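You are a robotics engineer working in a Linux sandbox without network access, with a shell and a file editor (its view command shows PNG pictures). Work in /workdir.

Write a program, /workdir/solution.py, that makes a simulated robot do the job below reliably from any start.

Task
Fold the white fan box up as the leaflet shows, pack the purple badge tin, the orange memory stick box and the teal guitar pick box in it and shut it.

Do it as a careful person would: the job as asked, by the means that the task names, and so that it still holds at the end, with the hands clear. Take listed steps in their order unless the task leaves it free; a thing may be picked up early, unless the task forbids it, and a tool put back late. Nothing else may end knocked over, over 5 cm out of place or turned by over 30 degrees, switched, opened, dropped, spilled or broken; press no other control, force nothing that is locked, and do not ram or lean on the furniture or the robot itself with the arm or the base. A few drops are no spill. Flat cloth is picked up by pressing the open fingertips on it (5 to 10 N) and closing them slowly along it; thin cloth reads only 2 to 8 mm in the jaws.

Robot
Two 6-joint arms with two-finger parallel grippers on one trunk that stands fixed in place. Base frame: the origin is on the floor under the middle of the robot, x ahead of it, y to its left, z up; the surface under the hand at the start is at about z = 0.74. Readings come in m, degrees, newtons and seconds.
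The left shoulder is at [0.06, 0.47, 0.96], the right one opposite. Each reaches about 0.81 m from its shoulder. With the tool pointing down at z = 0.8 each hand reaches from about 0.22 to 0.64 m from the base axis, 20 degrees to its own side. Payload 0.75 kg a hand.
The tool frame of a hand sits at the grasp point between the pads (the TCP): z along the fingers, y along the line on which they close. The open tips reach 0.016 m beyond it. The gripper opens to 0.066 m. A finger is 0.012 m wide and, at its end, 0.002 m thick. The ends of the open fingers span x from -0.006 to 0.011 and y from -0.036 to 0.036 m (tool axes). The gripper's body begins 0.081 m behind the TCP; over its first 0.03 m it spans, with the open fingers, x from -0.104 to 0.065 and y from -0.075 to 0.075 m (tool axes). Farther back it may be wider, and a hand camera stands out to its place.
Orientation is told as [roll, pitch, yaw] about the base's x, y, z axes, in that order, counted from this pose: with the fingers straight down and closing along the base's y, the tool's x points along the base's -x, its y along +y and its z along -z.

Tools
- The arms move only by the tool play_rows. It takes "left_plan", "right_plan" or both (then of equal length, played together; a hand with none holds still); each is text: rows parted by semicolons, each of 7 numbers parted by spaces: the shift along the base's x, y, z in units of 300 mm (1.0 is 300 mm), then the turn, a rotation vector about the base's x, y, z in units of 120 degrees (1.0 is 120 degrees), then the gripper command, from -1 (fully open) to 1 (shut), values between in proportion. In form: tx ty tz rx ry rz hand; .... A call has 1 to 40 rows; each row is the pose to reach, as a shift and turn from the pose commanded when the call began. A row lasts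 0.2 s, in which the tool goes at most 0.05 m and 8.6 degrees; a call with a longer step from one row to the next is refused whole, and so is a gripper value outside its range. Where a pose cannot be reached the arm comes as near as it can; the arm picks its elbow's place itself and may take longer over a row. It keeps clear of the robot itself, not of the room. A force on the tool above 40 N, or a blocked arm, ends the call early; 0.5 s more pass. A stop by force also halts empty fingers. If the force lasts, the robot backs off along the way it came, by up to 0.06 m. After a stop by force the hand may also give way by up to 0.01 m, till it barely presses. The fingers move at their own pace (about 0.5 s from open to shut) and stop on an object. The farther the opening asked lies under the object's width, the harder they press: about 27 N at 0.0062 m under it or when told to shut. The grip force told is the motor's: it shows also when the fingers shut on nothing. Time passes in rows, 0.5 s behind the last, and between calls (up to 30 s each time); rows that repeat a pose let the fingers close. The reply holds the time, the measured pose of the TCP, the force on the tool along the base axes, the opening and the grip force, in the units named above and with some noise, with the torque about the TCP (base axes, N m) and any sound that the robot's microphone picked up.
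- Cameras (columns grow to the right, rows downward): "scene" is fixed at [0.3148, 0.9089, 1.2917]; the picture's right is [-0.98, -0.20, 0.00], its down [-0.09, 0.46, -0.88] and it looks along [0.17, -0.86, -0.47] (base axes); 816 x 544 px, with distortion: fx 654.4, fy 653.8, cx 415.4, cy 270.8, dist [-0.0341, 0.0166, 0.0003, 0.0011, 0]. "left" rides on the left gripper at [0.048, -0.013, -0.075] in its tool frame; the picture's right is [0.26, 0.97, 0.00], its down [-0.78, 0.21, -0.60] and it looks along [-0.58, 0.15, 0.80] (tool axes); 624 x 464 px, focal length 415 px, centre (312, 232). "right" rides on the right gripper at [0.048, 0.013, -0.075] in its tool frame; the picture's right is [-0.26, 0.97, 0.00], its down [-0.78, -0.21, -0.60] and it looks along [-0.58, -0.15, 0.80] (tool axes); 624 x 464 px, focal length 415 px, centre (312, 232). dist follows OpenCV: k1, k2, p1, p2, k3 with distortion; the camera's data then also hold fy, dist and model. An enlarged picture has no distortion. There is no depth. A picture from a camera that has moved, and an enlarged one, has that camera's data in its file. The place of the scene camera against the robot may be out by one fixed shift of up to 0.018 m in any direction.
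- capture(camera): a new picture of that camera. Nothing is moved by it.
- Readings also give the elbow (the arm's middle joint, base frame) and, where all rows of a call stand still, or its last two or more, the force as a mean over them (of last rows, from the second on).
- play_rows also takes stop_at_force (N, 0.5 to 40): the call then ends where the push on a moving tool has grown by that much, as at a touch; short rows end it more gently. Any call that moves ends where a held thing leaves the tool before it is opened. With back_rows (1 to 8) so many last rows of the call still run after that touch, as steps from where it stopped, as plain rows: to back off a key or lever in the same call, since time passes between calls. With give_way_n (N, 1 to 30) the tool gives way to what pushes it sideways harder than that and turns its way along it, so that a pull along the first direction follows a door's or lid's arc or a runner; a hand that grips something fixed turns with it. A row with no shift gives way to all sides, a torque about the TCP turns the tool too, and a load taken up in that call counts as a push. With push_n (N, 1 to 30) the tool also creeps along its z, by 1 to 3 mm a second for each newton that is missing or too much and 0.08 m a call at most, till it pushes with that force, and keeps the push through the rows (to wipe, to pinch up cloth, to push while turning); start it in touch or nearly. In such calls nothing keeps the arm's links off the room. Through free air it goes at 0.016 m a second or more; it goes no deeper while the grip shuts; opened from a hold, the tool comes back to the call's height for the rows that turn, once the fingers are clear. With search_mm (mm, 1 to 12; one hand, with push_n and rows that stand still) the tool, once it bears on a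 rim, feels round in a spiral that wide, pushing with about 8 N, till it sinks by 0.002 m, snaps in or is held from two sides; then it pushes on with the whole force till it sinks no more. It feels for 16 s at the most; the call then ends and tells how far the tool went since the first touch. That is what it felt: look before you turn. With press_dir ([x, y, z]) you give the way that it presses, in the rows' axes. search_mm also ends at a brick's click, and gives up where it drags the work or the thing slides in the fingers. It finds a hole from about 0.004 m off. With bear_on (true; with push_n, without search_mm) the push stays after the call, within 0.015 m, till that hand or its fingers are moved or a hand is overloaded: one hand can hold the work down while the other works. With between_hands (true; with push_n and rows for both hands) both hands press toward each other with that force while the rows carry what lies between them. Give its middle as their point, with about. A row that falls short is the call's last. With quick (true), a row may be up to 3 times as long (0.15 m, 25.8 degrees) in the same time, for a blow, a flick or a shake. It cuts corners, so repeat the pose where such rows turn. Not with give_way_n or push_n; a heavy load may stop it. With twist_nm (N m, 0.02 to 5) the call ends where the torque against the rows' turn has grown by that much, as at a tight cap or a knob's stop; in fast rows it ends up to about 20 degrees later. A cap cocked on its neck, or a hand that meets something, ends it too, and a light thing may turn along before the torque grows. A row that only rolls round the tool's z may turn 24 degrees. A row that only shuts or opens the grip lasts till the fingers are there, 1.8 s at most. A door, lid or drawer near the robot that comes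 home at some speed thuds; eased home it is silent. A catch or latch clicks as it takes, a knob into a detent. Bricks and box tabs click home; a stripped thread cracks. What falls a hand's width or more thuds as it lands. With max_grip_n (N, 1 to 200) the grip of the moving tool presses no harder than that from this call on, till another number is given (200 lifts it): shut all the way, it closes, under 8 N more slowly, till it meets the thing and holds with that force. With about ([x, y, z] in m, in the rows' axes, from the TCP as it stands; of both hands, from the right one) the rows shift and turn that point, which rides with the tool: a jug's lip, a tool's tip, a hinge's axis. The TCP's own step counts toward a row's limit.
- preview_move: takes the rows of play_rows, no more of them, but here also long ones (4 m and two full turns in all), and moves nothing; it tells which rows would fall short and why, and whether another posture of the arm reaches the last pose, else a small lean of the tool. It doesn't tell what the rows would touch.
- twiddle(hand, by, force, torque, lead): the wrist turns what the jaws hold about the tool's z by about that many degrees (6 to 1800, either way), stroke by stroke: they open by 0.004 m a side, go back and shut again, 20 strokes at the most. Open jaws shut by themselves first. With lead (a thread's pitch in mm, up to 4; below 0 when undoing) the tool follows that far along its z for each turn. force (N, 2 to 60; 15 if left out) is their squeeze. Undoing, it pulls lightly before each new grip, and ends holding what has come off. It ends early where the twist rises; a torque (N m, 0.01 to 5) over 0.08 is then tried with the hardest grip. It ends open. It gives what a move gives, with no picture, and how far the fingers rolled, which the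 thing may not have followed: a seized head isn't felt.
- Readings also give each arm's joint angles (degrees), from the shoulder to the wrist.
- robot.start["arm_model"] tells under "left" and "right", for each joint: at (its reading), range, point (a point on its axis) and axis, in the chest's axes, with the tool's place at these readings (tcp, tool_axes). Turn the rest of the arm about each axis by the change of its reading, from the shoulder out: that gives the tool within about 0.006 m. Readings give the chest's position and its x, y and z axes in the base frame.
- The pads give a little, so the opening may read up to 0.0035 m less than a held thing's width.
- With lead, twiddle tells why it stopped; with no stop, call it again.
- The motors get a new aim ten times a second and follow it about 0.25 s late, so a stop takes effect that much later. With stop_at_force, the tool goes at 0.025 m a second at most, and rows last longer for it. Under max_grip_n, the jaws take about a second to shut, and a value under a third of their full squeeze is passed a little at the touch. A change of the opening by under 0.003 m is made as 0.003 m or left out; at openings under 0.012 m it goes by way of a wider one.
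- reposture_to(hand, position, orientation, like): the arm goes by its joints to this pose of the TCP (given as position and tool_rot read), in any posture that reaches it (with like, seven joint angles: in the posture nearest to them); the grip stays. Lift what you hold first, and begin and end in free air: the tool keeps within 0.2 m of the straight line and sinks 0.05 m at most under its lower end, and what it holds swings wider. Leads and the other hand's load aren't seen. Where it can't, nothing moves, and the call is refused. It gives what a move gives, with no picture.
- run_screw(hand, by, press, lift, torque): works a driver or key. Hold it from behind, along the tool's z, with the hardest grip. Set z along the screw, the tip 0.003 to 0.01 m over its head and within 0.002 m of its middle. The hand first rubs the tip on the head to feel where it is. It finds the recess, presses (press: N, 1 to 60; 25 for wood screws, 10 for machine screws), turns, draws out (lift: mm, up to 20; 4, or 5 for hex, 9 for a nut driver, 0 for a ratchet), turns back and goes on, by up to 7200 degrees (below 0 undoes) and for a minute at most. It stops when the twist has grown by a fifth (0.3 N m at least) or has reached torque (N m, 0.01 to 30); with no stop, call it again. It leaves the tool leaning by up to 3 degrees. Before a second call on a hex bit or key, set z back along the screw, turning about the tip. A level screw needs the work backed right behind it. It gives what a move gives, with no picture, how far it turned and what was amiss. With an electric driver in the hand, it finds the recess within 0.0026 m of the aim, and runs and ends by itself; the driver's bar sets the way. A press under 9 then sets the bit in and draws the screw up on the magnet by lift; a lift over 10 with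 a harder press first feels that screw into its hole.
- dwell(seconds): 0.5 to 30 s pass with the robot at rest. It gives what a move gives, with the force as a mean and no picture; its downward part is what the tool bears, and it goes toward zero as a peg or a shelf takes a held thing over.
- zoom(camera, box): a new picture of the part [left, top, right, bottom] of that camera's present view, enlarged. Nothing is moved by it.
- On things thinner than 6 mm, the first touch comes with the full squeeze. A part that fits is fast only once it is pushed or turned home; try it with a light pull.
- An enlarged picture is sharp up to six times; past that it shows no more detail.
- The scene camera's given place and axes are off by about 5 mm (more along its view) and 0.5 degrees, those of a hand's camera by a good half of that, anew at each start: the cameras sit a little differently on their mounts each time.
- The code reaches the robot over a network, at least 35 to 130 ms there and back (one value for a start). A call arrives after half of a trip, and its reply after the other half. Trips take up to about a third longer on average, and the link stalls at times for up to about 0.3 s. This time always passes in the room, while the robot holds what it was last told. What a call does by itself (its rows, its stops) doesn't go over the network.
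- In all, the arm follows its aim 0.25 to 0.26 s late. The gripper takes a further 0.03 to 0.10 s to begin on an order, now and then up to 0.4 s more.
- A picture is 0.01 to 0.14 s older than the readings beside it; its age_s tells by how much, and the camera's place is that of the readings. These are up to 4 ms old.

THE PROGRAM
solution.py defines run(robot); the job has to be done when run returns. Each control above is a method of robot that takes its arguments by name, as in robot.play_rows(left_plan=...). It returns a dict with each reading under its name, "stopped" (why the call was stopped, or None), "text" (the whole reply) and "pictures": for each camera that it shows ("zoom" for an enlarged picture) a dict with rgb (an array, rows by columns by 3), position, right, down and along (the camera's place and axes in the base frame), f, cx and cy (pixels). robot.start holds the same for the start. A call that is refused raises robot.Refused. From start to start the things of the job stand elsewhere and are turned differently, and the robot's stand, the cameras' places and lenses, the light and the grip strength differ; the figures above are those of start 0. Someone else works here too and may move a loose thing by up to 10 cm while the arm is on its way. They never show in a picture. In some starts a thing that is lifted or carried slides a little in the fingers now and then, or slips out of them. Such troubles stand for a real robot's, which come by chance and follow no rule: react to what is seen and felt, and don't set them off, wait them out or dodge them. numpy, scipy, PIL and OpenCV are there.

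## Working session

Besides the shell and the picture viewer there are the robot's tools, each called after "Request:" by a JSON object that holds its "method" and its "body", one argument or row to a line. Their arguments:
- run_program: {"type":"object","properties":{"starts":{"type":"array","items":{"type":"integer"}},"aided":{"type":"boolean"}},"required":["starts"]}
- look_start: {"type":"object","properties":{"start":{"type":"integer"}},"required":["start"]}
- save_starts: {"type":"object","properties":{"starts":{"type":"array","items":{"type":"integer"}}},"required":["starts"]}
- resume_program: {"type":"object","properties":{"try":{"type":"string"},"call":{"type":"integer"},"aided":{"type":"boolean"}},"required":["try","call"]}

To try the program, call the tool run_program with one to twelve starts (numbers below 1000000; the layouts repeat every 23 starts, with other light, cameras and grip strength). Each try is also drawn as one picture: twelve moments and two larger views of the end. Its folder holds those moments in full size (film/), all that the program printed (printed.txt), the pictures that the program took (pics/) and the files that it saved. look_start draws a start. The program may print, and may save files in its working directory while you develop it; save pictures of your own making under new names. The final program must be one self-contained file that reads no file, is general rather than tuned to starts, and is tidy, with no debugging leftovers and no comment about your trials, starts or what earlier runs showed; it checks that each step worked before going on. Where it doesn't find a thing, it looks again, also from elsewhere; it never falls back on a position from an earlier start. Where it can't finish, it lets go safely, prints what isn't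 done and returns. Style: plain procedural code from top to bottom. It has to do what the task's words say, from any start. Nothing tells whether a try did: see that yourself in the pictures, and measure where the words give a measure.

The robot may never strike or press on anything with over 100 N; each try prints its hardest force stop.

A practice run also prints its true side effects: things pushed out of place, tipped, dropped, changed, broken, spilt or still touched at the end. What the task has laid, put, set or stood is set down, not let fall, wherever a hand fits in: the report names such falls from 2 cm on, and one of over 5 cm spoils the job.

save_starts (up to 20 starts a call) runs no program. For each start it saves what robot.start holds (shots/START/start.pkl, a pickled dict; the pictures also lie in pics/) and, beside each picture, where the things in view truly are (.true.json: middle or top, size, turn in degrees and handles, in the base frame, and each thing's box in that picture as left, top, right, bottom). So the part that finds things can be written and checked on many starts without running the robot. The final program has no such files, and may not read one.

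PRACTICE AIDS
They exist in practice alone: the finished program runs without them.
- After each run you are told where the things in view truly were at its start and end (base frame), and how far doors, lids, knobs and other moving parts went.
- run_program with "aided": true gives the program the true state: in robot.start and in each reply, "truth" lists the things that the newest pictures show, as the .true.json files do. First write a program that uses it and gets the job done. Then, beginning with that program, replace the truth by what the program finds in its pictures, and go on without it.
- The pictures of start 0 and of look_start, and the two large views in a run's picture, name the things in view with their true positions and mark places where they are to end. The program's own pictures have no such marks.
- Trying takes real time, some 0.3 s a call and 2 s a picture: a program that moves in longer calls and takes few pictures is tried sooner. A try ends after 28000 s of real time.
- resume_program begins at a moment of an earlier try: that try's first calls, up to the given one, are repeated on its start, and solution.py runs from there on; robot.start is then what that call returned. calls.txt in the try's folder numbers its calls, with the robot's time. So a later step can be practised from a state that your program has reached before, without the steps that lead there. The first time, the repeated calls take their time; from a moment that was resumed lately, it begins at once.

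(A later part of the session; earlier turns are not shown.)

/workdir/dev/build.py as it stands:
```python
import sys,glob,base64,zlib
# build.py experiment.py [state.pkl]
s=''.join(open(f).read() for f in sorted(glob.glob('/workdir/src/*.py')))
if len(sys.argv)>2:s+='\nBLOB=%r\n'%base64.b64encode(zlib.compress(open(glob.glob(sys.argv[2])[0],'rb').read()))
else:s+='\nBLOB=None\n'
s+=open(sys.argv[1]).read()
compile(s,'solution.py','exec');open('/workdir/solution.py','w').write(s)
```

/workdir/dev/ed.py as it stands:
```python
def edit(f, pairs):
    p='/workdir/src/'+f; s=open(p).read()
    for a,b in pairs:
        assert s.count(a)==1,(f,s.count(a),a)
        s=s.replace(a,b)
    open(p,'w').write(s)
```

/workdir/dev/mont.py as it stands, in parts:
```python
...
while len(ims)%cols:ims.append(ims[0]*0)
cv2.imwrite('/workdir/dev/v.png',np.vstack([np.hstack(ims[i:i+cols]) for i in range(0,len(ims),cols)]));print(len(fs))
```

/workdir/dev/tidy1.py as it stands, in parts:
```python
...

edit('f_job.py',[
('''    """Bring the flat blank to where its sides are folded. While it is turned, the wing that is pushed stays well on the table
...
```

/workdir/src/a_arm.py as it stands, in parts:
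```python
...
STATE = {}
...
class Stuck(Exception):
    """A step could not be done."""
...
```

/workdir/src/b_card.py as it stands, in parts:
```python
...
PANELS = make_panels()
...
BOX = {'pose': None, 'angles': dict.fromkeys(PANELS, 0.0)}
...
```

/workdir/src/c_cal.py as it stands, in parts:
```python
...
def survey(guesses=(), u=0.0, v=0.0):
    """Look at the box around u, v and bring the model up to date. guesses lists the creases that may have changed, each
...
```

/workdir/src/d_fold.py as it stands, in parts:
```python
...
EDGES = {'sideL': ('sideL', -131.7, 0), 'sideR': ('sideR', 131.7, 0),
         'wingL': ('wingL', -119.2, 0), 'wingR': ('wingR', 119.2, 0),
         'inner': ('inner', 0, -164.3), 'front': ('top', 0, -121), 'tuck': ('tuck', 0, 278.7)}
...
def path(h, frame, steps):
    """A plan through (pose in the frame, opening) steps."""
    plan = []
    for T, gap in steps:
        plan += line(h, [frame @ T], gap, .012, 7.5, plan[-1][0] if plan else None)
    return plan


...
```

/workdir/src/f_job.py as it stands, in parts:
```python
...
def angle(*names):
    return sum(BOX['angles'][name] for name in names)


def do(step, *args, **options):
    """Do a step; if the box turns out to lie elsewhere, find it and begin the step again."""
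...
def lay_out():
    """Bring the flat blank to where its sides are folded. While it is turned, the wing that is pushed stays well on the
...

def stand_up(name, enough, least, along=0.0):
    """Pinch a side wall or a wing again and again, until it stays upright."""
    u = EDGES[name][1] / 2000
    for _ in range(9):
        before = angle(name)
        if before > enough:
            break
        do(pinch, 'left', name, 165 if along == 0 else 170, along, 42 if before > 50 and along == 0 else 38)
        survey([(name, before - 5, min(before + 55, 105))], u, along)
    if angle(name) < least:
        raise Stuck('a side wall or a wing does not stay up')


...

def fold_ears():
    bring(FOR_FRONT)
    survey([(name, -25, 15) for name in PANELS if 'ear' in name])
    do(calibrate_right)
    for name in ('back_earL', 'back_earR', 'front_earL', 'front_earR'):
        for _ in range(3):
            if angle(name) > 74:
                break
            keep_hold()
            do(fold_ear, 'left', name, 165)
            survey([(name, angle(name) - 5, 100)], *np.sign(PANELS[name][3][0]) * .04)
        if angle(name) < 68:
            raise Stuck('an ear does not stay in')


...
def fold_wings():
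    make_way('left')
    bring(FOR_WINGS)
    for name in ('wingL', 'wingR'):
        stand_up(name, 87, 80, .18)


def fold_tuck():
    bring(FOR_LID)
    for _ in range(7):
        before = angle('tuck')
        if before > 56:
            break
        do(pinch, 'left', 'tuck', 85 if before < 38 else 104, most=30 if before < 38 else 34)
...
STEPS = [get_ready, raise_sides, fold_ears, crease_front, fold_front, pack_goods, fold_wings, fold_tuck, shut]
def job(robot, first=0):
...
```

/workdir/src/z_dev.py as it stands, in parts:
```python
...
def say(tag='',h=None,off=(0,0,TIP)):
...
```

```bash
cd /workdir; cat dev/sum.py dev/ed.py; for s in 42 43 44 45 46 47 48 49 50 51 52 53; do echo "== $s"; grep -nE '^(sL|sR) |sL=|sR=' runs/109_start$s/log.txt | head -14 | cut -c1-130; done
```

```text
import glob,re,sys
for f in sorted(sum([glob.glob('/workdir/runs/%s*/log.txt'%a) for a in sys.argv[1:]],[])):
    t=open(f).read();c=lambda p:len(re.findall(p,t))
    ends=re.findall(r'== (\w+) t(\d+)',t)
    print(f.split('/')[-2],'OK ' if 'The box is folded' in t else 'BAD','mv%d lost%d nt%d stop%d reach%d thud%d'%(c('MOVED'),c('LOST'),c('NOT THERE'),c('passed its limit'),c('ENDED None'),c('thud')),
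      '| nudge%d s%d,%d I%d F%d w%d,%d tk%d'%(c('nudge t'),c(r'sL \d+>'),c(r'sR \d+>'),c(r'I \d+>'),c(r'F \d+>'),c(r'wL \d+>'),c(r'wR \d+>'),c(r'tk \d+>')),
      '| roll%d seat%d/%d took%d steady%d lift%d lid%d'%(c(r'roll rm'),c('seated True'),c('seated '),c('took '),c('steady rm'),c('lifted rm'),c('lid rm')),'| t',ends[-1][1] if ends else '')
def edit(f, pairs):
    p='/workdir/src/'+f; s=open(p).read()
    for a,b in pairs:
        assert s.count(a)==1,(f,s.count(a),a)
        s=s.replace(a,b)
    open(p,'w').write(s)

== 42
15:  mt 0.93/1 sv 0.89 [125.] sL=22
17:  mt 0.90/2 sv 0.87 [148.] sL=35
19:  mt 0.87/3 sv 0.77 [104.] sL=71
21:sL 71>165 rm25 an42 (49/0) t168 | tip [-55 2 8] err [-10 -1 5] F [-7 -10 28] gap 12/11N
22:  mt 0.90/6 0.90/6 0.90/7 sv 0.79 [83.] sL=79
24:  mt 0.91/1 sv 0.78 [85.] sL=84
26:  mt 0.84/2 sv 0.78 [112.] sR=22
29:sR 22>77 rm25 an18 (59/9) t226 | tip [70 2 4] err [-0 -1 -1] F [2 -3 18] gap 43/0N
30:  mt 0.87/18 0.87/19 0.87/20 sv 0.71 [60.] sR=39
32:  mt 0.86/4 sv 0.76 [75.] sR=71
34:  mt 0.81/2 sv 0.68 [67.] sR=79
36:  mt 0.82/4 sv 0.67 [40.] sR=83
== 43
41:  mt 0.85/2 sv 0.86 [124.] sL=21
43:  mt 0.85/2 sv 0.84 [130.] sL=37
45:  mt 0.85/3 sv 0.73 [98.] sL=72
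47:sL 72>165 rm25 an42 (49/0) t298 | tip [-61 1 16] err [0 0 0] F [-0 0 6] gap 9/3N
48:  mt 0.82/5 sv 0.76 [104.] sL=79
50:sL 79>165 rm25 an42 (48/0) t317 | tip [-60 0 15] err [0 0 0] F [0 -1 6] gap 9/3N
51:  mt 0.82/6 sv 0.75 [94.] sL=82
53:  mt 0.85/2 sv 0.69 [68.] sL=85
55:  mt 0.83/11 0.83/12 0.83/12 sv 0.78 [116.] sR=23
57:  mt 0.87/5 sv 0.71 [59.] sR=38
59:  mt 0.85/3 sv 0.75 [65.] sR=71
61:  mt 0.76/1 sv 0.66 [38.] sR=80
63:  mt 0.77/1 sv 0.68 [41.] sR=84
== 44
24:  mt 0.88/2 sv 0.88 [123.] sL=21
26:  mt 0.90/1 sv 0.83 [101.] sL=43
28:  mt 0.90/5 sv 0.87 [120.] sL=75
31:  mt 0.92/4 sv 0.82 [97.] sL=83
33:  mt 0.91/2 sv 0.80 [81.] sL=86
35:  mt 0.80/2 sv 0.83 [121.] sR=22
37:  mt 0.84/1 sv 0.70 [63.] sR=46
39:  mt 0.84/3 sv 0.80 [117.] sR=74
41:  mt 0.79/2 sv 0.66 [59.] sR=82
43:  mt 0.75/2 sv 0.66 [60.] sR=85
== 45
17:  mt 0.92/3 sv 0.93 [130.] sL=21
19:  mt 0.92/3 sv 0.89 [149.] sL=37
21:  mt 0.90/4 sv 0.87 [133.] sL=72
24:  mt 0.92/4 sv 0.82 [101.] sL=82
26:  mt 0.94/2 sv 0.79 [87.] sL=85
28:  mt 0.83/3 sv 0.86 [136.] sR=22
30:  mt 0.78/4 sv 0.72 [64.] sR=69
32:sR 69>165 rm25 an42 (50/0) t257 | tip [53 0 8] err [0 0 0] F [1 2 2] gap 24/1N
33:  mt 0.82/6 sv 0.68 [55.] sR=76
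35:  mt 0.83/2 sv 0.66 [38.] sR=83
37:  mt 0.78/1 sv 0.66 [35.] sR=85
== 46
15:  mt 0.90/2 sv 0.91 [148.] sL=22
17:  mt 0.85/1 sv 0.86 [143.] sL=38
19:  mt 0.86/3 sv 0.81 [117.] sL=72
22:  mt 0.92/3 sv 0.77 [95.] sL=81
24:  mt 0.91/3 sv 0.67 [40.] sL=83
26:  mt 0.70/0 0.71/0 0.71/1 sv 0.79 [141.] sR=22
28:sR 22>125 rm25 an20 (60/8) t227 | tip [70 1 6] err [0 0 0] F [1 1 -1] gap 40/0N
29:  mt 0.39/6 0.67/18 0.66/19 sv 0.67 [124.] sR=33
31:  mt 0.74/3 sv 0.69 [108.] sR=71
33:  mt 0.72/1 sv 0.61 [79.] sR=80
35:  mt 0.72/1 0.72/1 0.71/1 sv 0.59 [50.] sR=84
== 47
13:  mt 0.93/1 sv 0.90 [105.] sL=22
15:  mt 0.95/1 sv 0.89 [110.] sL=39
17:  mt 0.97/3 sv 0.92 [140.] sL=70
19:  mt 0.97/2 sv 0.79 [81.] sL=79
21:  mt 0.92/1 sv 0.79 [76.] sL=84
23:  mt 0.77/1 sv 0.83 [158.] sR=21
25:  mt 0.78/3 sv 0.82 [124.] sR=45
27:  mt 0.77/4 sv 0.81 [93.] sR=75
29:  mt 0.79/1 sv 0.74 [53.] sR=82
31:  mt 0.79/2 sv 0.73 [50.] sR=85
== 48
32:  mt 0.88/15 0.89/15 0.88/16 sv 0.88 [117.] sL=14
34:  mt 0.90/3 sv 0.90 [155.] sL=28
36:  mt 0.85/4 sv 0.78 [90.] sL=70
39:  mt 0.92/3 sv 0.83 [103.] sL=84
41:  mt 0.86/1 sv 0.85 [144.] sR=22
43:  mt 0.83/2 sv 0.75 [78.] sR=63
45:  mt 0.87/1 sv 0.73 [75.] sR=78
47:  mt 0.82/1 sv 0.70 [53.] sR=83
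== 49
15:  mt 0.88/10 0.89/11 0.89/11 sv 0.90 [127.] sL=17
17:  mt 0.89/2 sv 0.89 [154.] sL=34
19:sL 34>125 rm25 an22 (49/3) t141 | tip [-67 3 4] err [-0 0 -1] F [-3 -4 17] gap 11/0N
20:  mt 0.87/20 0.86/21 0.86/22 sv 0.78 [92.] sL=69
22:  mt 0.90/4 sv 0.81 [103.] sL=80
24:  mt 0.90/3 sv 0.79 [86.] sL=84
26:  mt 0.79/3 sv 0.82 [127.] sR=21
28:  mt 0.83/3 sv 0.66 [59.] sR=37
30:  mt 0.82/4 sv 0.72 [92.] sR=70
32:  mt 0.81/4 sv 0.68 [66.] sR=79
34:  mt 0.75/4 sv 0.63 [53.] sR=83
== 50
17:  mt 0.87/2 sv 0.89 [130.] sL=20
19:  mt 0.86/5 sv 0.85 [143.] sL=36
21:  mt 0.83/5 sv 0.70 [82.] sL=69
23:  mt 0.88/0 sv 0.75 [78.] sL=81
25:  mt 0.87/1 sv 0.74 [73.] sL=85
27:  mt 0.86/0 sv 0.83 [137.] sR=20
30:  mt 0.86/20 0.86/21 0.86/22 sv 0.71 [55.] sR=34
32:  mt 0.86/9 0.86/10 0.86/10 sv 0.75 [76.] sR=70
35:  mt 0.81/6 0.81/6 0.81/6 sv 0.73 [70.] sR=80
37:  mt 0.80/1 sv 0.70 [55.] sR=83
== 51
12:  mt 0.87/1 sv 0.87 [122.] sL=22
15:sL 22>78 rm25 an18 (58/10) t111 | tip [-70 4 5] err [0 2 0] F [-4 -7 22] gap 43/0N
16:  mt 0.90/16 0.90/17 0.90/18 sv 0.81 [80.] sL=37
18:  mt 0.89/4 sv 0.72 [64.] sL=85
20:  mt 0.80/1 sv 0.83 [154.] sR=22
22:  mt 0.76/2 sv 0.71 [82.] sR=66
25:  mt 0.83/7 0.82/7 0.83/7 sv 0.70 [64.] sR=79
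28:  mt 0.76/4 sv 0.66 [48.] sR=84
== 52
20:  mt 0.93/4 sv 0.90 [122.] sL=20
22:  mt 0.93/7 0.93/7 0.93/7 sv 0.92 [145.] sL=32
24:  mt 0.95/9 0.95/9 0.95/9 sv 0.90 [132.] sL=68
26:  mt 0.95/1 sv 0.82 [108.] sL=78
28:  mt 0.90/2 sv 0.78 [80.] sL=83
30:  mt 0.78/4 sv 0.86 [170.] sR=20
32:  mt 0.77/4 sv 0.77 [127.] sR=40
34:  mt 0.75/4 sv 0.80 [99.] sR=72
36:  mt 0.78/4 sv 0.72 [53.] sR=81
38:  mt 0.78/1 sv 0.72 [45.] sR=85
== 53
25:  mt 0.84/1 sv 0.86 [126.] sL=21
27:  mt 0.83/9 0.83/9 0.83/9 sv 0.84 [147.] sL=36
29:  mt 0.80/6 0.80/7 0.80/6 sv 0.74 [97.] sL=71
31:  mt 0.81/1 sv 0.76 [96.] sL=82
33:  mt 0.82/2 sv 0.76 [94.] sL=85
35:  mt 0.77/3 sv 0.81 [150.] sR=21
37:  mt 0.81/2 sv 0.72 [83.] sR=30
39:  mt 0.81/5 sv 0.74 [95.] sR=70
41:  mt 0.79/2 sv 0.63 [41.] sR=80
43:  mt 0.74/2 sv 0.65 [61.] sR=84
```

```bash
cd /workdir; sed -n 8,32p runs/109_start51/log.txt | cut -c1-200; python3 dev/sum.py 098 099 109; cat runs/112_start51/log.txt | cut -c1-200
```

```text
brought 2.5 t69
  mt 0.89/5 sv 0.89 [] 
brought 2.5 t80
r1.00/1 r1.00/1 sL 0>55 rm25 an14 (58/10) t91 | tip [-74 1 4] err [-1 -2 1] F [-3 -11 31] gap 52/8N
  mt 0.87/1 sv 0.87 [122.] sL=22
r0.99/1 r0.98/0 ENDED stopped in row 9 (left hand): the held thing left the tool; the comman
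ENDED stopped in row 1 (left hand): the held thing left the tool; the comman
sL 22>78 rm25 an18 (58/10) t111 | tip [-70 4 5] err [0 2 0] F [-4 -7 22] gap 43/0N
  mt 0.90/16 0.90/17 0.90/18 sv 0.81 [80.] sL=37
r0.74/2 r0.62/1 sL 37>125 rm25 an24 (50/1) t131 | tip [-64 -0 4] err [0 -3 0] F [-2 -12 28] gap 16/8N
  mt 0.89/4 sv 0.72 [64.] sL=85
r0.93/1 r0.91/0 sR 0>51 rm25 an13 (57/9) t149 | tip [76 0 4] err [1 -2 0] F [4 -10 30] gap 51/8N
  mt 0.80/1 sv 0.83 [154.] sR=22
r0.94/1 r0.92/0 sR 22>125 rm25 an20 (60/9) t166 | tip [67 2 4] err [1 -0 1] F [4 -9 28] gap 16/0N
  mt 0.76/2 sv 0.71 [82.] sR=66
r0.94/1 r1.00/0 sR 66>165 rm25 an42 (50/0) t185 | tip [56 1 10] err [12 -1 7] F [8 -11 34] gap 12/13N
ENDED stopped in row 2 (left hand): the force on the tool passed its limit a
  mt 0.83/7 0.82/7 0.83/7 sv 0.70 [64.] sR=79
r0.79/1 r0.91/1 sR 79>165 rm25 an42 (48/0) t206 | tip [55 3 10] err [10 0 7] F [8 -12 33] gap 12/13N
ENDED stopped in row 2 (left hand): the force on the tool passed its limit a
  mt 0.76/4 sv 0.66 [48.] sR=84
== raise_sides t215
SAVED t2 call 132
r0.53/2 wall t221 | tip [-84 -1 22] err [2 -1 -1] F [-1 5 -2] gap 2/29N
carried rm25 t227 | tip [-91 0 80] err [1 0 -3] F [-0 1 -6] gap 28/0N
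098_start21 OK  mv0 lost0 nt0 stop7 reach0 thud0 | nudge3 s4,5 I3 F2 w2,3 tk3 | roll9 seat1/1 took6 steady1 lift1 lid1 | t 1235
098_start23 OK  mv0 lost0 nt0 stop1 reach0 thud0 | nudge1 s5,5 I4 F3 w3,3 tk3 | roll3 seat1/1 took6 steady1 lift1 lid1 | t 1098
098_start24 OK  mv0 lost0 nt0 stop3 reach0 thud0 | nudge1 s5,4 I2 F3 w3,3 tk3 | roll6 seat1/1 took6 steady1 lift1 lid1 | t 1114
098_start25 OK  mv0 lost1 nt0 stop1 reach0 thud0 | nudge5 s4,4 I2 F3 w2,3 tk2 | roll3 seat1/1 took6 steady1 lift1 lid1 | t 1223
098_start26 OK  mv2 lost0 nt0 stop6 reach0 thud0 | nudge1 s5,5 I3 F3 w3,3 tk2 | roll6 seat1/1 took6 steady1 lift1 lid1 | t 1143
098_start27 OK  mv0 lost0 nt0 stop2 reach0 thud0 | nudge1 s5,5 I3 F3 w3,3 tk3 | roll6 seat1/1 took6 steady1 lift1 lid1 | t 1106
098_start28 OK  mv0 lost2 nt0 stop3 reach0 thud0 | nudge0 s5,6 I4 F2 w2,4 tk3 | roll6 seat1/1 took6 steady1 lift1 lid1 | t 1244
098_start37 OK  mv0 lost0 nt0 stop3 reach0 thud0 | nudge1 s5,5 I3 F3 w3,2 tk3 | roll6 seat1/1 took6 steady1 lift1 lid1 | t 1126
099_start29 OK  mv1 lost0 nt0 stop1 reach0 thud0 | nudge2 s6,5 I2 F3 w2,2 tk3 | roll3 seat1/1 took6 steady1 lift1 lid1 | t 1180
099_start30 OK  mv0 lost0 nt0 stop0 reach0 thud0 | nudge3 s5,4 I4 F2 w2,2 tk2 | roll3 seat1/1 took6 steady1 lift1 lid1 | t 1118
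099_start31 OK  mv0 lost8 nt0 stop2 reach0 thud0 | nudge2 s5,4 I3 F3 w3,3 tk2 | roll6 seat1/1 took6 steady2 lift1 lid2 | t 1330
099_start32 OK  mv0 lost0 nt0 stop2 reach0 thud0 | nudge3 s4,5 I3 F3 w3,3 tk3 | roll6 seat1/1 took6 steady1 lift1 lid1 | t 1195
099_start33 OK  mv1 lost0 nt0 stop5 reach0 thud0 | nudge2 s5,5 I3 F3 w3,2 tk2 | roll6 seat1/1 took5 steady1 lift1 lid1 | t 1156
099_start34 BAD mv0 lost0 nt0 stop0 reach0 thud0 | nudge0 s5,5 I3 F3 w0,0 tk0 | roll3 seat1/1 took4 steady0 lift0 lid0 | t 608
099_start35 OK  mv1 lost0 nt0 stop2 reach0 thud0 | nudge5 s5,5 I3 F3 w2,2 tk3 | roll6 seat1/1 took5 steady1 lift1 lid1 | t 1116
099_start36 OK  mv0 lost0 nt0 stop3 reach0 thud0 | nudge1 s5,4 I4 F3 w3,2 tk2 | roll3 seat1/1 took6 steady1 lift1 lid1 | t 1106
099_start38 OK  mv0 lost0 nt0 stop1 reach0 thud0 | nudge3 s4,5 I4 F3 w3,3 tk3 | roll6 seat1/1 took6 steady2 lift1 lid2 | t 1333
099_start39 BAD mv1 lost0 nt0 stop11 reach0 thud0 | nudge1 s5,4 I3 F3 w0,0 tk0 | roll12 seat0/2 took0 steady0 lift0 lid0 | t 567
099_start40 OK  mv1 lost0 nt0 stop1 reach0 thud0 | nudge4 s4,5 I3 F3 w3,2 tk3 | roll6 seat1/1 took6 steady1 lift1 lid1 | t 1160
099_start41 OK  mv0 lost0 nt0 stop7 reach0 thud0 | nudge2 s5,5 I3 F3 w3,3 tk3 | roll6 seat1/1 took6 steady1 lift1 lid1 | t 1148
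109_start42 BAD mv0 lost0 nt0 stop4 reach0 thud0 | nudge1 s5,5 I5 F3 w3,2 tk2 | roll3 seat1/1 took7 steady3 lift1 lid3 | t 1099
109_start43 BAD mv1 lost0 nt0 stop3 reach0 thud0 | nudge6 s6,5 I3 F2 w3,3 tk2 | roll6 seat1/1 took6 steady1 lift1 lid1 | t 1196
109_start44 BAD mv0 lost0 nt0 stop1 reach0 thud0 | nudge2 s5,5 I0 F0 w0,0 tk0 | roll0 seat0/0 took0 steady0 lift0 lid0 | t 333
109_start45 BAD mv1 lost0 nt0 stop3 reach0 thud0 | nudge1 s5,4 I3 F3 w2,2 tk3 | roll3 seat1/1 took6 steady3 lift1 lid3 | t 1058
109_start46 OK  mv0 lost0 nt0 stop2 reach0 thud0 | nudge1 s5,5 I3 F3 w3,3 tk2 | roll3 seat1/1 took7 steady2 lift1 lid2 | t 1220
109_start47 OK  mv0 lost0 nt0 stop2 reach0 thud0 | nudge1 s5,5 I3 F2 w3,3 tk3 | roll3 seat1/1 took7 steady3 lift1 lid3 | t 1223
109_start48 OK  mv1 lost0 nt0 stop4 reach0 thud0 | nudge4 s4,4 I3 F3 w2,3 tk3 | roll9 seat1/1 took7 steady1 lift1 lid1 | t 1228
109_start49 OK  mv0 lost0 nt0 stop2 reach0 thud0 | nudge1 s5,5 I3 F3 w3,3 tk4 | roll9 seat1/1 took6 steady1 lift1 lid1 | t 1160
109_start50 OK  mv3 lost0 nt0 stop5 reach0 thud0 | nudge1 s5,5 I5 F1 w3,3 tk3 | roll3 seat1/1 took6 steady1 lift1 lid1 | t 1185
109_start51 BAD mv6 lost0 nt0 stop8 reach0 thud0 | nudge0 s3,4 I3 F3 w0,0 tk0 | roll18 seat0/0 took0 steady0 lift0 lid0 | t 494
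109_start52 OK  mv0 lost0 nt0 stop0 reach0 thud0 | nudge2 s4,4 I5 F4 w2,3 tk4 | roll3 seat1/1 took6 steady1 lift1 lid1 | t 1181
109_start53 OK  mv0 lost0 nt0 stop3 reach0 thud0 | nudge3 s4,4 I4 F4 w2,3 tk3 | roll9 seat1/1 took6 steady1 lift1 lid1 | t 1250
r0.76/2 
0 42 26 42 ear 82 84 sh 0 tip [42. 60.] e [-1. -3.] lever 18 off 11 F [2. 2.] gap 27/0
r 50 33 54 ear 82 84 sh 0 tip [23. 51.] e [-0. -3.] lever 10 off 0 F [ 6. -1.] gap 27/0
r 71 35 53 ear 93 86 sh 0 tip [ 4. 56.] e [ 1. -1.] lever 10 off 0 F [ 7. -1.] gap 27/0
r 91 35 51 ear 122 96 sh 0 tip [-15.  54.] e [1. 0.] lever 10 off 0 F [6. 3.] gap 27/1
r 94 43 47 ear 129 124 sh 0 tip [-18.  52.] e [0. 3.] lever 10 off -0 F [ 2. 23.] gap 27/7
r 94 43 47 ear 129 124 sh 0 tip [-18.  52.] e [0. 7.] lever 10 off 0 F [ 2. 19.] gap 27/6
r 94 43 47 ear 129 124 sh 0 tip [-18.  52.] e [-1. 11.] lever 10 off -0 F [ 1. 26.] gap 24/7
r 94 45 45 ear 130 125 sh -0 tip [-18.  52.] e [ 1. 15.] lever 10 off 0 F [ 2. 30.] gap 24/6
ENDED stopped in row 2 (left hand): the force on the tool passed its limit a
r 91 39 50 ear 119 94 sh -0 tip [-15.  54.] e [0. 0.] lever 11 off 1 F [-0.  5.] gap 22/0
SAVED state call 310
```

```bash
cd /workdir; grep -H 'SAVED t[2-5]' runs/109_start{48,49,51,53,44}/log.txt
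cat > dev/m2.py <<'E'
def main(robot):
    STATE['tail']=70
    for name in ('sideL','sideR'):
        for _ in range(3):
            do(pinch,'left',name,165,0,42)
            survey([(name,angle(name)-8,100)],EDGES[name][1]/2000,0)
            say('')
    del STEPS[5:]
    STATE['tail']=0
    job(robot,2)
E
python3 dev/build.py dev/m2.py runs/109_start53/t2.pkl; head -3 runs/109_start53/calls.txt
```

```text
runs/109_start48/log.txt:SAVED t2 call 193
runs/109_start48/log.txt:SAVED t3 call 269
runs/109_start48/log.txt:SAVED t4 call 371
runs/109_start48/log.txt:SAVED t5 call 441
runs/109_start49/log.txt:SAVED t2 call 169
runs/109_start49/log.txt:SAVED t3 call 245
runs/109_start49/log.txt:SAVED t4 call 331
runs/109_start49/log.txt:SAVED t5 call 406
runs/109_start51/log.txt:SAVED t2 call 132
runs/109_start51/log.txt:SAVED t3 call 208
runs/109_start51/log.txt:SAVED t4 call 299
runs/109_start53/log.txt:SAVED t2 call 195
runs/109_start53/log.txt:SAVED t3 call 269
runs/109_start53/log.txt:SAVED t4 call 388
runs/109_start53/log.txt:SAVED t5 call 463
runs/109_start44/log.txt:SAVED t2 call 201
1 0.9 s reposture_to
2 3.3 s play_rows
3 4.0 s reposture_to
```

Request:
{"method": "resume_program", "body": {
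  "try": "109_start53",
  "call": 195,
  "aided": true
}}

```text
start 53: the program ran to its end; ended at 854 s after 299 calls; force stops 1, the hardest at 44 N; side effects: none; picture: runs/113_start53/film.png
truly, at the start (base frame, m): white fan box middle [0.492, 0.216, 0.741], turned 8.0 degrees; purple badge tin middle [0.543, -0.205, 0.758], turned 97.0 degrees; white fan box inside top [0.492, 0.218, 0.743], turned 8.0 degrees; orange memory stick box middle [0.467, -0.178, 0.757], turned 78.0 degrees; teal guitar pick box middle [0.388, -0.186, 0.757], turned 94.0 degrees; brown goods board middle [0.466, -0.188, 0.744], turned 85.0 degrees; white fan box left front ear middle [0.398, 0.107, 0.741], turned to -0.0 degrees (shut 90.0, open 0.0); white fan box left side middle [0.384, 0.2, 0.741], turned to 0.0 degrees (shut 90.0, open 0.0); white fan box inner wall middle [0.513, 0.074, 0.741], turned to 0.0 degrees (shut 90.0, open 0.0); white fan box left back ear middle [0.371, 0.29, 0.741], turned to 0.0 degrees (shut 90.0, open 0.0); white fan box wall top middle [0.509, 0.099, 0.741], turned to -0.0 degrees (shut 90.0, open 0.0); white fan box front wall middle [0.505, 0.125, 0.741], turned to -0.0 degrees (shut 90.0, open 0.0); white fan box left lid wing middle [0.368, 0.381, 0.741], turned to 0.0 degrees (shut 90.0, open 0.0); white fan box back wall middle [0.479, 0.307, 0.741], turned to -0.0 degrees (shut 90.0, open 0.0)
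truly, at the end (base frame, m): white fan box middle [0.349, 0.365, 0.742], turned -111.0 degrees; purple badge tin middle [0.543, -0.205, 0.758], turned 97.0 degrees; white fan box inside top [0.351, 0.364, 0.743], turned -111.0 degrees; orange memory stick box middle [0.467, -0.178, 0.757], turned 78.0 degrees; teal guitar pick box middle [0.388, -0.186, 0.757], turned 94.0 degrees; white fan box wall top middle [0.287, 0.388, 0.787], turned to 81.4 degrees (shut 90.0, open 0.0); white fan box inner wall middle [0.291, 0.387, 0.765], turned to 97.6 degrees (shut 90.0, open 0.0); white fan box right front ear middle [0.267, 0.334, 0.765], turned to 89.6 degrees (shut 90.0, open 0.0); white fan box front wall middle [0.284, 0.39, 0.764], turned to 89.4 degrees (shut 90.0, open 0.0); white fan box right side middle [0.318, 0.284, 0.764], turned to 89.0 degrees (shut 90.0, open 0.0); white fan box right back ear middle [0.392, 0.283, 0.764], turned to 82.6 degrees (shut 90.0, open 0.0); white fan box left side middle [0.38, 0.446, 0.764], turned to 89.0 degrees (shut 90.0, open 0.0); white fan box left back ear middle [0.436, 0.398, 0.764], turned to 82.4 degrees (shut 90.0, open 0.0); white fan box back wall middle [0.435, 0.332, 0.742], turned to -0.0 degrees (shut 90.0, open 0.0); white fan box lid middle [0.516, 0.302, 0.742], turned to -0.0 degrees (shut 90.0, open 0.0); white fan box right lid wing middle [0.483, 0.208, 0.742], turned to 0.2 degrees (shut 90.0, open 0.0)
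truly, parts that move: white fan box left front ear turns from 90 (shut) to 0 (open) degrees: -0 at the start, -30.7 to 155.7 on the way, 89.6 at the end; white fan box left side turns from 90 (shut) to 0 (open) degrees: 0 at the start, 0 to 150 on the way, 89 at the end; white fan box inner wall turns from 90 (shut) to 0 (open) degrees: 0 at the start, 0 to 121.9 on the way, 97.6 at the end; white fan box left back ear turns from 90 (shut) to 0 (open) degrees: 0 at the start, -31 to 154.8 on the way, 82.4 at the end; white fan box wall top turns from 90 (shut) to 0 (open) degrees: -0 at the start, -0 to 84.3 on the way, 81.4 at the end; white fan box front wall turns from 90 (shut) to 0 (open) degrees: -0 at the start, -0.1 to 91 on the way, 89.4 at the end; white fan box left lid wing turns from 90 (shut) to 0 (open) degrees: 0 at the start, 0 to 0 on the way, 0 at the end; white fan box back wall turns from 90 (shut) to 0 (open) degrees: -0 at the start, -1.8 to 0.5 on the way, -0 at the end
The box is folded, packed and shut.
```

```bash
cd /workdir; grep -vE '^(left|right|waists)' runs/113_start53/log.txt | cut -c1-190 | head -90
```

```text
r0.74/1 r0.80/1 sL 86>165 rm24 an42 (46/0) t356 sL=149 feL=-27 feR=-8 beL=-28 beR=-8 @[5 1] | tip [-54 2 9] err [-10 -0 6] F [-9 -12 30] gap 12/12N
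  mt 0.64/3 0.64/3 0.64/3 sv 0.62 [92.] sL=86 |pe -7 0 1.0 TRUE feL=-10(0) feR=-8(0) beL=-10(0) beR=-8(0)
 t362 box 423 317 -110 sL=86 sR=84 feL=-10 feR=-8 beL=-10 beR=-8
r0.77/1 r0.81/1 sL 86>165 rm24 an42 (47/0) t376 sL=150 feL=-30 feR=-8 beL=-30 beR=-8 @[3 1] | tip [-55 2 9] err [-11 -1 5] F [-8 -13 32] gap 13/12N
  mt 0.64/2 0.64/2 0.64/2 sv 0.59 [86.] sL=87 |pe -7 -1 1.1 TRUE feL=-11(0) feR=-8(0) beL=-11(0) beR=-8(0)
 t382 box 425 315 -110 sL=88 feL=-11 beL=-11
r0.75/0 r0.78/0 sL 87>165 rm23 an42 (46/0) t396 sL=150 feL=-31 feR=-8 beL=-31 beR=-8 @[4 1] | tip [-55 3 9] err [-10 0 5] F [-8 -10 30] gap 12/12N
  mt 0.63/1 0.63/2 0.63/2 sv 0.58 [81.] sL=88 |pe -7 -0 1.0 TRUE feL=-13(0) feR=-8(0) beL=-13(0) beR=-8(0)
 t402 box 426 314 -110 feL=-13 beL=-13
r0.76/0 r0.75/1 sR 83>165 rm24 an42 (46/0) t416 sR=150 feL=-13 feR=-29 beL=-13 beR=-29 @[10 1] | tip [56 2 10] err [11 -1 6] F [8 -12 30] gap 11/12N
  mt 0.68/1 0.68/2 0.68/2 sv 0.63 [49.] sR=86 |pe -6 -1 1.1 TRUE feR=-13(0) feL=-13(0) beR=-13(0) beL=-13(0)
 t422 box 428 314 -110 sR=87 feR=-13 beR=-13
r0.77/1 r0.74/0 sR 86>165 rm24 an42 (46/0) t436 sR=150 feL=-13 feR=-30 beL=-13 beR=-30 @[10 1] | tip [55 2 10] err [10 -1 6] F [7 -14 33] gap 12/12N
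  mt 0.70/3 0.70/3 0.70/3 sv 0.62 [45.] sR=87 |pe -7 -1 0.5 TRUE feR=-13(0) feL=-13(0) beR=-14(0) beL=-13(0)
 t442 box 431 312 -109 
r0.77/0 r0.73/0 sR 87>165 rm24 an42 (46/0) t456 sR=150 feL=-13 feR=-32 beL=-13 beR=-33 @[9 2] | tip [55 3 9] err [10 0 6] F [7 -11 31] gap 11/11N
  mt 0.71/2 0.71/2 0.71/3 sv 0.64 [41.] sR=88 |pe -7 -1 0.7 TRUE feR=-16(0) feL=-13(0) beR=-16(0) beL=-13(0)
 t462 box 433 313 -109 sR=89 feR=-16 beR=-16
r0.75/0 wall t471 feL=-13 beL=-13 beR=-16 @[5 1] | tip [-87 -0 21] err [-1 -0 -2] F [0 -1 -2] gap 2/33N
carried rm25 t477 feL=-13 feR=-16 beL=-13 beR=-16 @[2 7] | tip [-93 0 82] err [-1 0 -1] F [0 0 -5] gap 28/0N
  mt 0.70/3 0.68/3 0.70/3 sv 0.70 []  |pe -1 -5 1.1 TRUE feR=-16(0) feL=-13(0) beR=-16(0) beL=-13(0)
brought t479 box 397 383 170 
  mt 0.87/1  mt 0.88/1 sv 0.86 [33. 73. 17. 54.] feL=-13 feR=-16 beL=-14 beR=-16 |pe -0 -5 1.1
hold rm5 t528 @[-1 -4] | tip [-4 252 10] err [-1 -3 7] F [-3 -7 21] gap 28/0N
r0.99/3   mt 0.82/2 sv 0.83 [21.] beL=84 |pe -1 0 -0.1
r0.66/1   mt 0.74/6 sv 0.75 [19.] beR=84 |pe 1 1 -0.1
r0.88/3   mt 0.79/2 sv 0.81 [20.] feL=83 |pe 0 1 -0.3
r0.95/4   mt 0.72/3 sv 0.72 [19.] feR=85 |pe -0 1 -0.8
== fold_ears t617 box 392 387 172 sR=85 feR=85 beL=83 beR=83
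SAVED t3 call 340
r0.98/1 r0.98/1 I -0>54 rm25 an12 (54/9) t629 T=18 I=31 @[0 0] | tip [-1 -109 4] err [2 0 1] F [13 -2 36] gap 50/9N
  mt 0.76/2 sv 0.69 [44.] I=37 |pe 2 0 -0.8 TRUE T=4(0)
r0.62/2 r0.46/4 I 38>88 rm25 an34 (65/10) t646 @[1 -1] | tip [-1 -100 3] err [2 -19 3] F [7 -11 28] gap 62/9N
  mt 0.72/4 0.72/4 0.06/135 sv 0.73 [53.] I=21 |pe 2 0 -0.6 TRUE T=5(7) I=11(21)
r0.68/1 r0.56/2 I 29>88 rm25 an29 (65/9) t665 I=57 @[-1 -2] | tip [0 -99 4] err [3 -10 3] F [8 -7 30] gap 55/9N
  mt 0.75/2 sv 0.75 [56.] I=30 |pe 3 0 -0.7 TRUE I=26(30)
r0.75/2 r0.79/1 I 37>88 rm25 an28 (60/9) t682 I=64 @[-1 -0] | tip [-2 -97 3] err [1 -6 2] F [10 -6 27] gap 49/8N
  mt 0.72/2 0.71/2 0.05/126 sv 0.77 [44.] I=25 |pe 2 0 -0.7 TRUE I=30(25) T=4(7)
r0.92/2 r0.91/1 I 33>88 rm25 an24 (59/8) t700 T=16 I=81 @[0 -1] | tip [0 -96 3] err [3 3 -1] F [11 1 27] gap 37/0N
  mt 0.72/2 sv 0.67 [28.] I=39 |pe 1 0 -0.6
r0.96/1 r0.93/0 strip rm24 t719 T=53 I=87 @[-0 -0] | tip [1 -115 4] err [3 -4 1] F [11 -8 32] gap 5/34N
ENDED stopped in row 1 (left hand): the force on the tool passed its limit a
  mt 0.72/2 sv 0.71 [34.] T=26 |pe 2 0 -0.7
hold rm5 t736 @[-3 -5] | tip [-3 252 10] err [-1 -4 7] F [-2 -3 24] gap 28/0N
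r0.93/6 r0.82/1 F 3>49 rm25 an7 (57/8) t746 F=42 T=44 I=56 @[1 -0] | tip [0 -64 4] err [3 -1 0] F [11 -3 31] gap 52/9N
  mt 0.80/0 sv 0.73 [52.] F=19 |pe -1 0 0.2
r0.94/2 r1.00/1 F 22>72 rm24 an15 (60/8) t765 F=67 T=31 @[2 -1] | tip [-2 -55 4] err [1 -0 1] F [7 -5 26] gap 51/8N
  mt 0.76/2 sv 0.77 [62.] F=32 |pe 1 -0 0.1
r0.98/2 r0.95/0 F 36>76 rm25 an16 (55/5) t782 F=74 @[1 -0] | tip [-1 -58 4] err [1 -3 -1] F [8 -6 24] gap 41/0N
  mt 0.74/2 sv 0.82 [105.] F=37 |pe 1 0 0.0 TRUE T=24(26)
== crease_front t789 box 394 391 171 F=36 T=24 I=48
SAVED t4 call 459
r0.49/1 roll rm25 t797 feL=93 feR=93 F=91 @[-2 1] | tip [-35 -61 54] err [3 -1 -0] F [-3 -7 1] gap 23/1N
roll rm25 t798 feL=95 feR=97 F=91 T=48 I=60 @[-3 1] | tip [-36 -58 51] err [1 -5 10] F [6 -4 23] gap 21/5N
roll rm25 t800 feL=90 feR=90 F=89 T=48 I=108 @[-3 1] | tip [-38 -46 18] err [-1 2 -0] F [-2 -0 7] gap 24/2N
shut t803 feL=90 feR=90 F=91 T=57 I=122 @[-3 1] | tip [-38 -59 18] err [-0 2 -2] F [-2 1 0] gap 8/27N
hauled t815 @[-5 -1] | tip [-37 -67 19] err [-1 -0 -1] F [-3 -5 3] gap 8/27N
r0.74/2 top rm8 gap 23 t825 @[-2 2] | tip [62 -62 50] err [1 -0 1] F [7 -3 26] gap 0/25N
1.2 1.2 TEXT heard: click, click
2.2 2.3 2.4 2.5 seated True t831 T=84 I=96 @[-2 1] | tip [62 -61 47] err [1 0 -1] F [2 -1 25] gap 0/25N
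hauled t840 T=83 I=97 @[-1 -1] TILT 1 | tip [-36 -65 20] err [1 -0 0] F [-2 5 -4] gap 8/33N
  mt 0.75/1 sv 0.75 []  |pe 0 0 -0.0 TRUE T=81(87) I=98(93)
== fold_front t845 box 349 365 -111 sL=89 sR=89 feL=90 feR=90 F=89 T=81 I=98
SAVED t5 call 488
The box is folded, packed and shut.
SAVED state call 494
```

```bash
cd /workdir; cat > /tmp/e.py <<'E'
import sys; sys.path.insert(0,'/workdir/dev')
from ed import edit
s=open('/workdir/src/f_job.py').read()
a=s.index('def stand_up('); b=s.index('def fold_ears(')
s=s[:a]+'''def raise_side(name, ears):
    """Pinch a side wall again and again, until it stays upright: only then do its ears fit under the front wall.
    Bending it right over splays them a little."""
    right_over = 0
    for _ in range(12):
        before = angle(name)
        if right_over >= (3 if before > 86.5 else 7):
            break
        do(pinch, 'left', name, 165, most=42 if before > 50 else 38)
        if before > 50:
            right_over += 1
            BOX['angles'].update({ear: min(angle(ear) - 2, -6) for ear in ears})
        survey([(name, before - 8, min(before + 55, 105))], EDGES[name][1] / 2000)
    if angle(name) < 78:
        raise Stuck('a side wall does not stay up')


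def raise_sides():
    lay_out()
    for side in 'LR':
        raise_side('side' + side, ('front_ear' + side, 'back_ear' + side))


'''+s[b:]
open('/workdir/src/f_job.py','w').write(s)
edit('f_job.py',[('''    for name in ('wingL', 'wingR'):
        stand_up(name, 87, 80, .18)
''','''    for name in ('wingL', 'wingR'):
        for _ in range(9):
            before = angle(name)
            if before > 87:
                break
            do(pinch, 'left', name, 170, .18)
            survey([(name, before - 5, min(before + 55, 105))], EDGES[name][1] / 2000, .18)
        if angle(name) < 80:
            raise Stuck('a wing does not stay up')
'''),("survey([(name, -25, 15) for name in PANELS if 'ear' in name])","survey([(name, -30, 10) for name in PANELS if 'ear' in name])")])
E
python3 /tmp/e.py; cat > dev/m2.py <<'E'
def main(robot):
    STATE['tail']=30
    job(robot,8)
E
grep -H 'SAVED t8' runs/109_start{42,45,47}/log.txt; python3 dev/build.py dev/m2.py runs/109_start42/t8.pkl
```

```text
runs/109_start42/log.txt:SAVED t8 call 668
runs/109_start45/log.txt:SAVED t8 call 645
runs/109_start47/log.txt:SAVED t8 call 618
```

Request:
{"method": "resume_program", "body": {
  "try": "109_start42",
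  "call": 668,
  "aided": true
}}

```text
start 42: the program ran to its end; ended at 1235 s after 56 calls; force stops 1, the hardest at 40 N; side effects: none; picture: runs/114_start42/film.png
truly, at the start (base frame, m): white fan box middle [0.355, 0.094, 0.741], turned -80.0 degrees; purple badge tin middle [0.318, -0.175, 0.758], turned -101.0 degrees; white fan box inside top [0.357, 0.094, 0.743], turned -80.0 degrees; orange memory stick box middle [0.382, -0.223, 0.757], turned -120.0 degrees; teal guitar pick box middle [0.46, -0.239, 0.757], turned -104.0 degrees; white fan box front wall middle [0.265, 0.078, 0.741], turned to -0.0 degrees (shut 90.0, open 0.0); white fan box left side middle [0.337, 0.201, 0.741], turned to 0.0 degrees (shut 90.0, open 0.0); white fan box back wall middle [0.446, 0.109, 0.741], turned to -0.0 degrees (shut 90.0, open 0.0); brown goods board middle [0.386, -0.214, 0.744], turned -113.0 degrees; white fan box wall top middle [0.239, 0.074, 0.741], turned to -0.0 degrees (shut 90.0, open 0.0); white fan box right side middle [0.373, -0.014, 0.741], turned to 0.0 degrees (shut 90.0, open 0.0); white fan box left front ear middle [0.244, 0.185, 0.741], turned to -0.0 degrees (shut 90.0, open 0.0); white fan box inner wall middle [0.214, 0.07, 0.741], turned to -0.0 degrees (shut 90.0, open 0.0); white fan box left back ear middle [0.427, 0.216, 0.741], turned to 0.0 degrees (shut 90.0, open 0.0); white fan box right front ear middle [0.28, -0.03, 0.741], turned to -0.0 degrees (shut 90.0, open 0.0); white fan box right back ear middle [0.463, 0.001, 0.741], turned to 0.0 degrees (shut 90.0, open 0.0)
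truly, at the end (base frame, m): white fan box middle [0.392, 0.176, 0.741], turned -18.0 degrees; white fan box inside top [0.393, 0.178, 0.743], turned -18.0 degrees; white fan box left back ear middle [0.355, 0.258, 0.764], turned to 89.4 degrees (shut 90.0, open 0.0); white fan box left lid wing middle [0.315, 0.206, 0.769], turned to 87.7 degrees (shut 90.0, open 0.0); white fan box left side middle [0.31, 0.203, 0.764], turned to 89.6 degrees (shut 90.0, open 0.0); white fan box back wall middle [0.414, 0.242, 0.764], turned to 87.2 degrees (shut 90.0, open 0.0); white fan box lid middle [0.394, 0.183, 0.786], turned to 93.0 degrees (shut 90.0, open 0.0); white fan box wall top middle [0.371, 0.113, 0.787], turned to 82.9 degrees (shut 90.0, open 0.0); white fan box lid flap middle [0.374, 0.121, 0.768], turned to 86.6 degrees (shut 90.0, open 0.0); white fan box inner wall middle [0.372, 0.117, 0.765], turned to 96.1 degrees (shut 90.0, open 0.0); white fan box front wall middle [0.37, 0.11, 0.764], turned to 89.4 degrees (shut 90.0, open 0.0); white fan box right lid wing middle [0.471, 0.154, 0.769], turned to 91.8 degrees (shut 90.0, open 0.0); white fan box right side middle [0.474, 0.148, 0.764], turned to 89.2 degrees (shut 90.0, open 0.0); brown goods board middle [0.386, -0.214, 0.744], turned -113.0 degrees
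truly, parts that move: white fan box front wall turns from 90 (shut) to 0 (open) degrees: -0 at the start, -0.1 to 91.1 on the way, 89.4 at the end; white fan box left side turns from 90 (shut) to 0 (open) degrees: 0 at the start, 0 to 147.4 on the way, 89.6 at the end; white fan box back wall turns from 90 (shut) to 0 (open) degrees: -0 at the start, -0.7 to 90.6 on the way, 87.2 at the end; white fan box wall top turns from 90 (shut) to 0 (open) degrees: -0 at the start, -0 to 85.2 on the way, 82.9 at the end; white fan box right side turns from 90 (shut) to 0 (open) degrees: 0 at the start, 0 to 148 on the way, 89.2 at the end; white fan box left front ear turns from 90 (shut) to 0 (open) degrees: -0 at the start, -22.4 to 156.9 on the way, 89.6 at the end; white fan box inner wall turns from 90 (shut) to 0 (open) degrees: -0 at the start, -0 to 120.1 on the way, 96.1 at the end; white fan box left back ear turns from 90 (shut) to 0 (open) degrees: 0 at the start, -22.6 to 157.2 on the way, 89.4 at the end
r0.77/2 steady rm13 z48.2 sh[2 -0] t1112 @[7 2] | tip [-25 -67 46] err [-1 1 1] F [0 4 8] gap 8/3N
r0.95/1 lifted rm21 gap 36 t1122 Lid=14 tk=55 @[7 0] | tip [43 85 183] err [0 4 1] F [-8 5 1] gap 2/33N
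  mt 0.69/1 0.68/1 0.17/120 sv 0.76 [114.] B=24 |pe -6 -1 -0.2 TRUE T=83(86) I=96(93) Lid=0(6)
  lk 181 first -18 last 181 B=27 Lid=2 |pe -6 -1 -0.2 TRUE T=83(86) I=96(93)
SAVED sL call 684
lid rm17 side 1 t1147 B=91 Lid=43 @[6 1] TILT 1 | tip [-20 37 83] err [2 8 0] F [7 4 -4] gap 62/0N
off t1150 B=91 Lid=38 @[5 -7] | tip [-24 -79 29] err [1 -3 -7] F [-2 -11 3] gap 0/26N
lid -2.0 t1152 B=91 Lid=58 @[4 -7] | tip [-24 24 71] err [-1 3 -2] F [-3 1 5] gap 62/1N
at tuck t1154 B=90 Lid=58 @[4 -7] | tip [-25 -78 99] err [-0 -2 -4] F [-2 -9 1] gap 0/26N
turned t1156 B=90 Lid=60 tk=120 @[4 -7] | tip [-25 -50 79] err [1 1 -3] F [-2 -13 3] gap 0/26N
sq t1160 B=90 Lid=71 tk=125 @[5 -9] | tip [-23 16 63] err [-1 1 4] F [-5 6 7] gap 62/0N
in t1165 B=90 Lid=73 tk=124 @[6 -9] | tip [-24 -56 57] err [1 2 2] F [1 4 -3] gap 0/26N
-8.6 t1165 B=90 Lid=73 tk=124 @[6 -9] | tip [-21 16 62] err [2 2 3] F [-4 2 8] gap 62/0N
sq t1171 B=86 Lid=78 tk=123 @[4 -8] | tip [-24 14 61] err [-1 -0 2] F [-4 8 6] gap 61/0N
in t1177 B=86 Lid=79 tk=116 @[6 -9] | tip [-24 -57 54] err [1 2 -2] F [1 5 -4] gap 0/26N
-7.2 t1177 B=86 Lid=79 tk=116 @[6 -9] | tip [-22 14 61] err [0 0 2] F [-4 2 6] gap 62/0N
out t1179 B=86 Lid=80 tk=91 @[5 -8] | tip [-22 15 61] err [0 0 2] F [-4 1 3] gap 62/0N
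down t1181 B=87 Lid=93 tk=86 @[5 -8] | tip [-24 13 47] err [-1 1 -4] F [-5 1 2] gap 62/0N
  mt 0.62/1 0.64/11 0.06/38 0.54/11 0.07/103  lk 38 first 38 last -25 B=89 Lid=90 tk=90 |pe -5 -3 0.0 TRUE Lid=93(90) beL=89(84) T=83(86) tk=87(90) I=96(93) beR=89(83)
pressed t1210 @[6 2] TILT 1 | tip [-3 -39 48] err [-3 1 0] F [-5 3 20] gap 49/0N
  mt 0.61/1 0.59/2 0.06/49 0.55/3 0.05/95  lk 56 first 56 last -42 B=89 Lid=90 tk=90 |pe -5 -1 -0.9 TRUE T=83(86) Lid=93(90) tk=87(90) I=96(93) beL=89(84)
== shut t1214 box 392 176 -18 sL=90 feL=90 feR=90 beL=89 F=89 T=83 I=96 B=87 Lid=93 wL=88 tk=87
SAVED t9 call 718
The box is folded, packed and shut.
```

```bash
cd /workdir; grep -n "def raise_side" -A16 src/f_job.py | head -24; cat dev/m2.py; python3 dev/build.py dev/m2.py runs/109_start45/t8.pkl
```

```text
77:def raise_side(name, ears):
78-    """Pinch a side wall again and again, until it stays upright: only then do its ears fit under the front wall.
79-    Bending it right over splays them a little."""
80-    right_over = 0
81-    for _ in range(12):
82-        before = angle(name)
83-        if right_over >= (3 if before > 86.5 else 7):
84-            break
85-        do(pinch, 'left', name, 165, most=42 if before > 50 else 38)
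86-        if before > 50:
87-            right_over += 1
88-            BOX['angles'].update({ear: min(angle(ear) - 2, -6) for ear in ears})
89-        survey([(name, before - 8, min(before + 55, 105))], EDGES[name][1] / 2000)
90-    if angle(name) < 78:
91-        raise Stuck('a side wall does not stay up')
92-
93-
94:def raise_sides():
95-    lay_out()
96-    for side in 'LR':
97-        raise_side('side' + side, ('front_ear' + side, 'back_ear' + side))
98-
99-
100-def fold_ears():
def main(robot):
    STATE['tail']=30
    job(robot,8)
```

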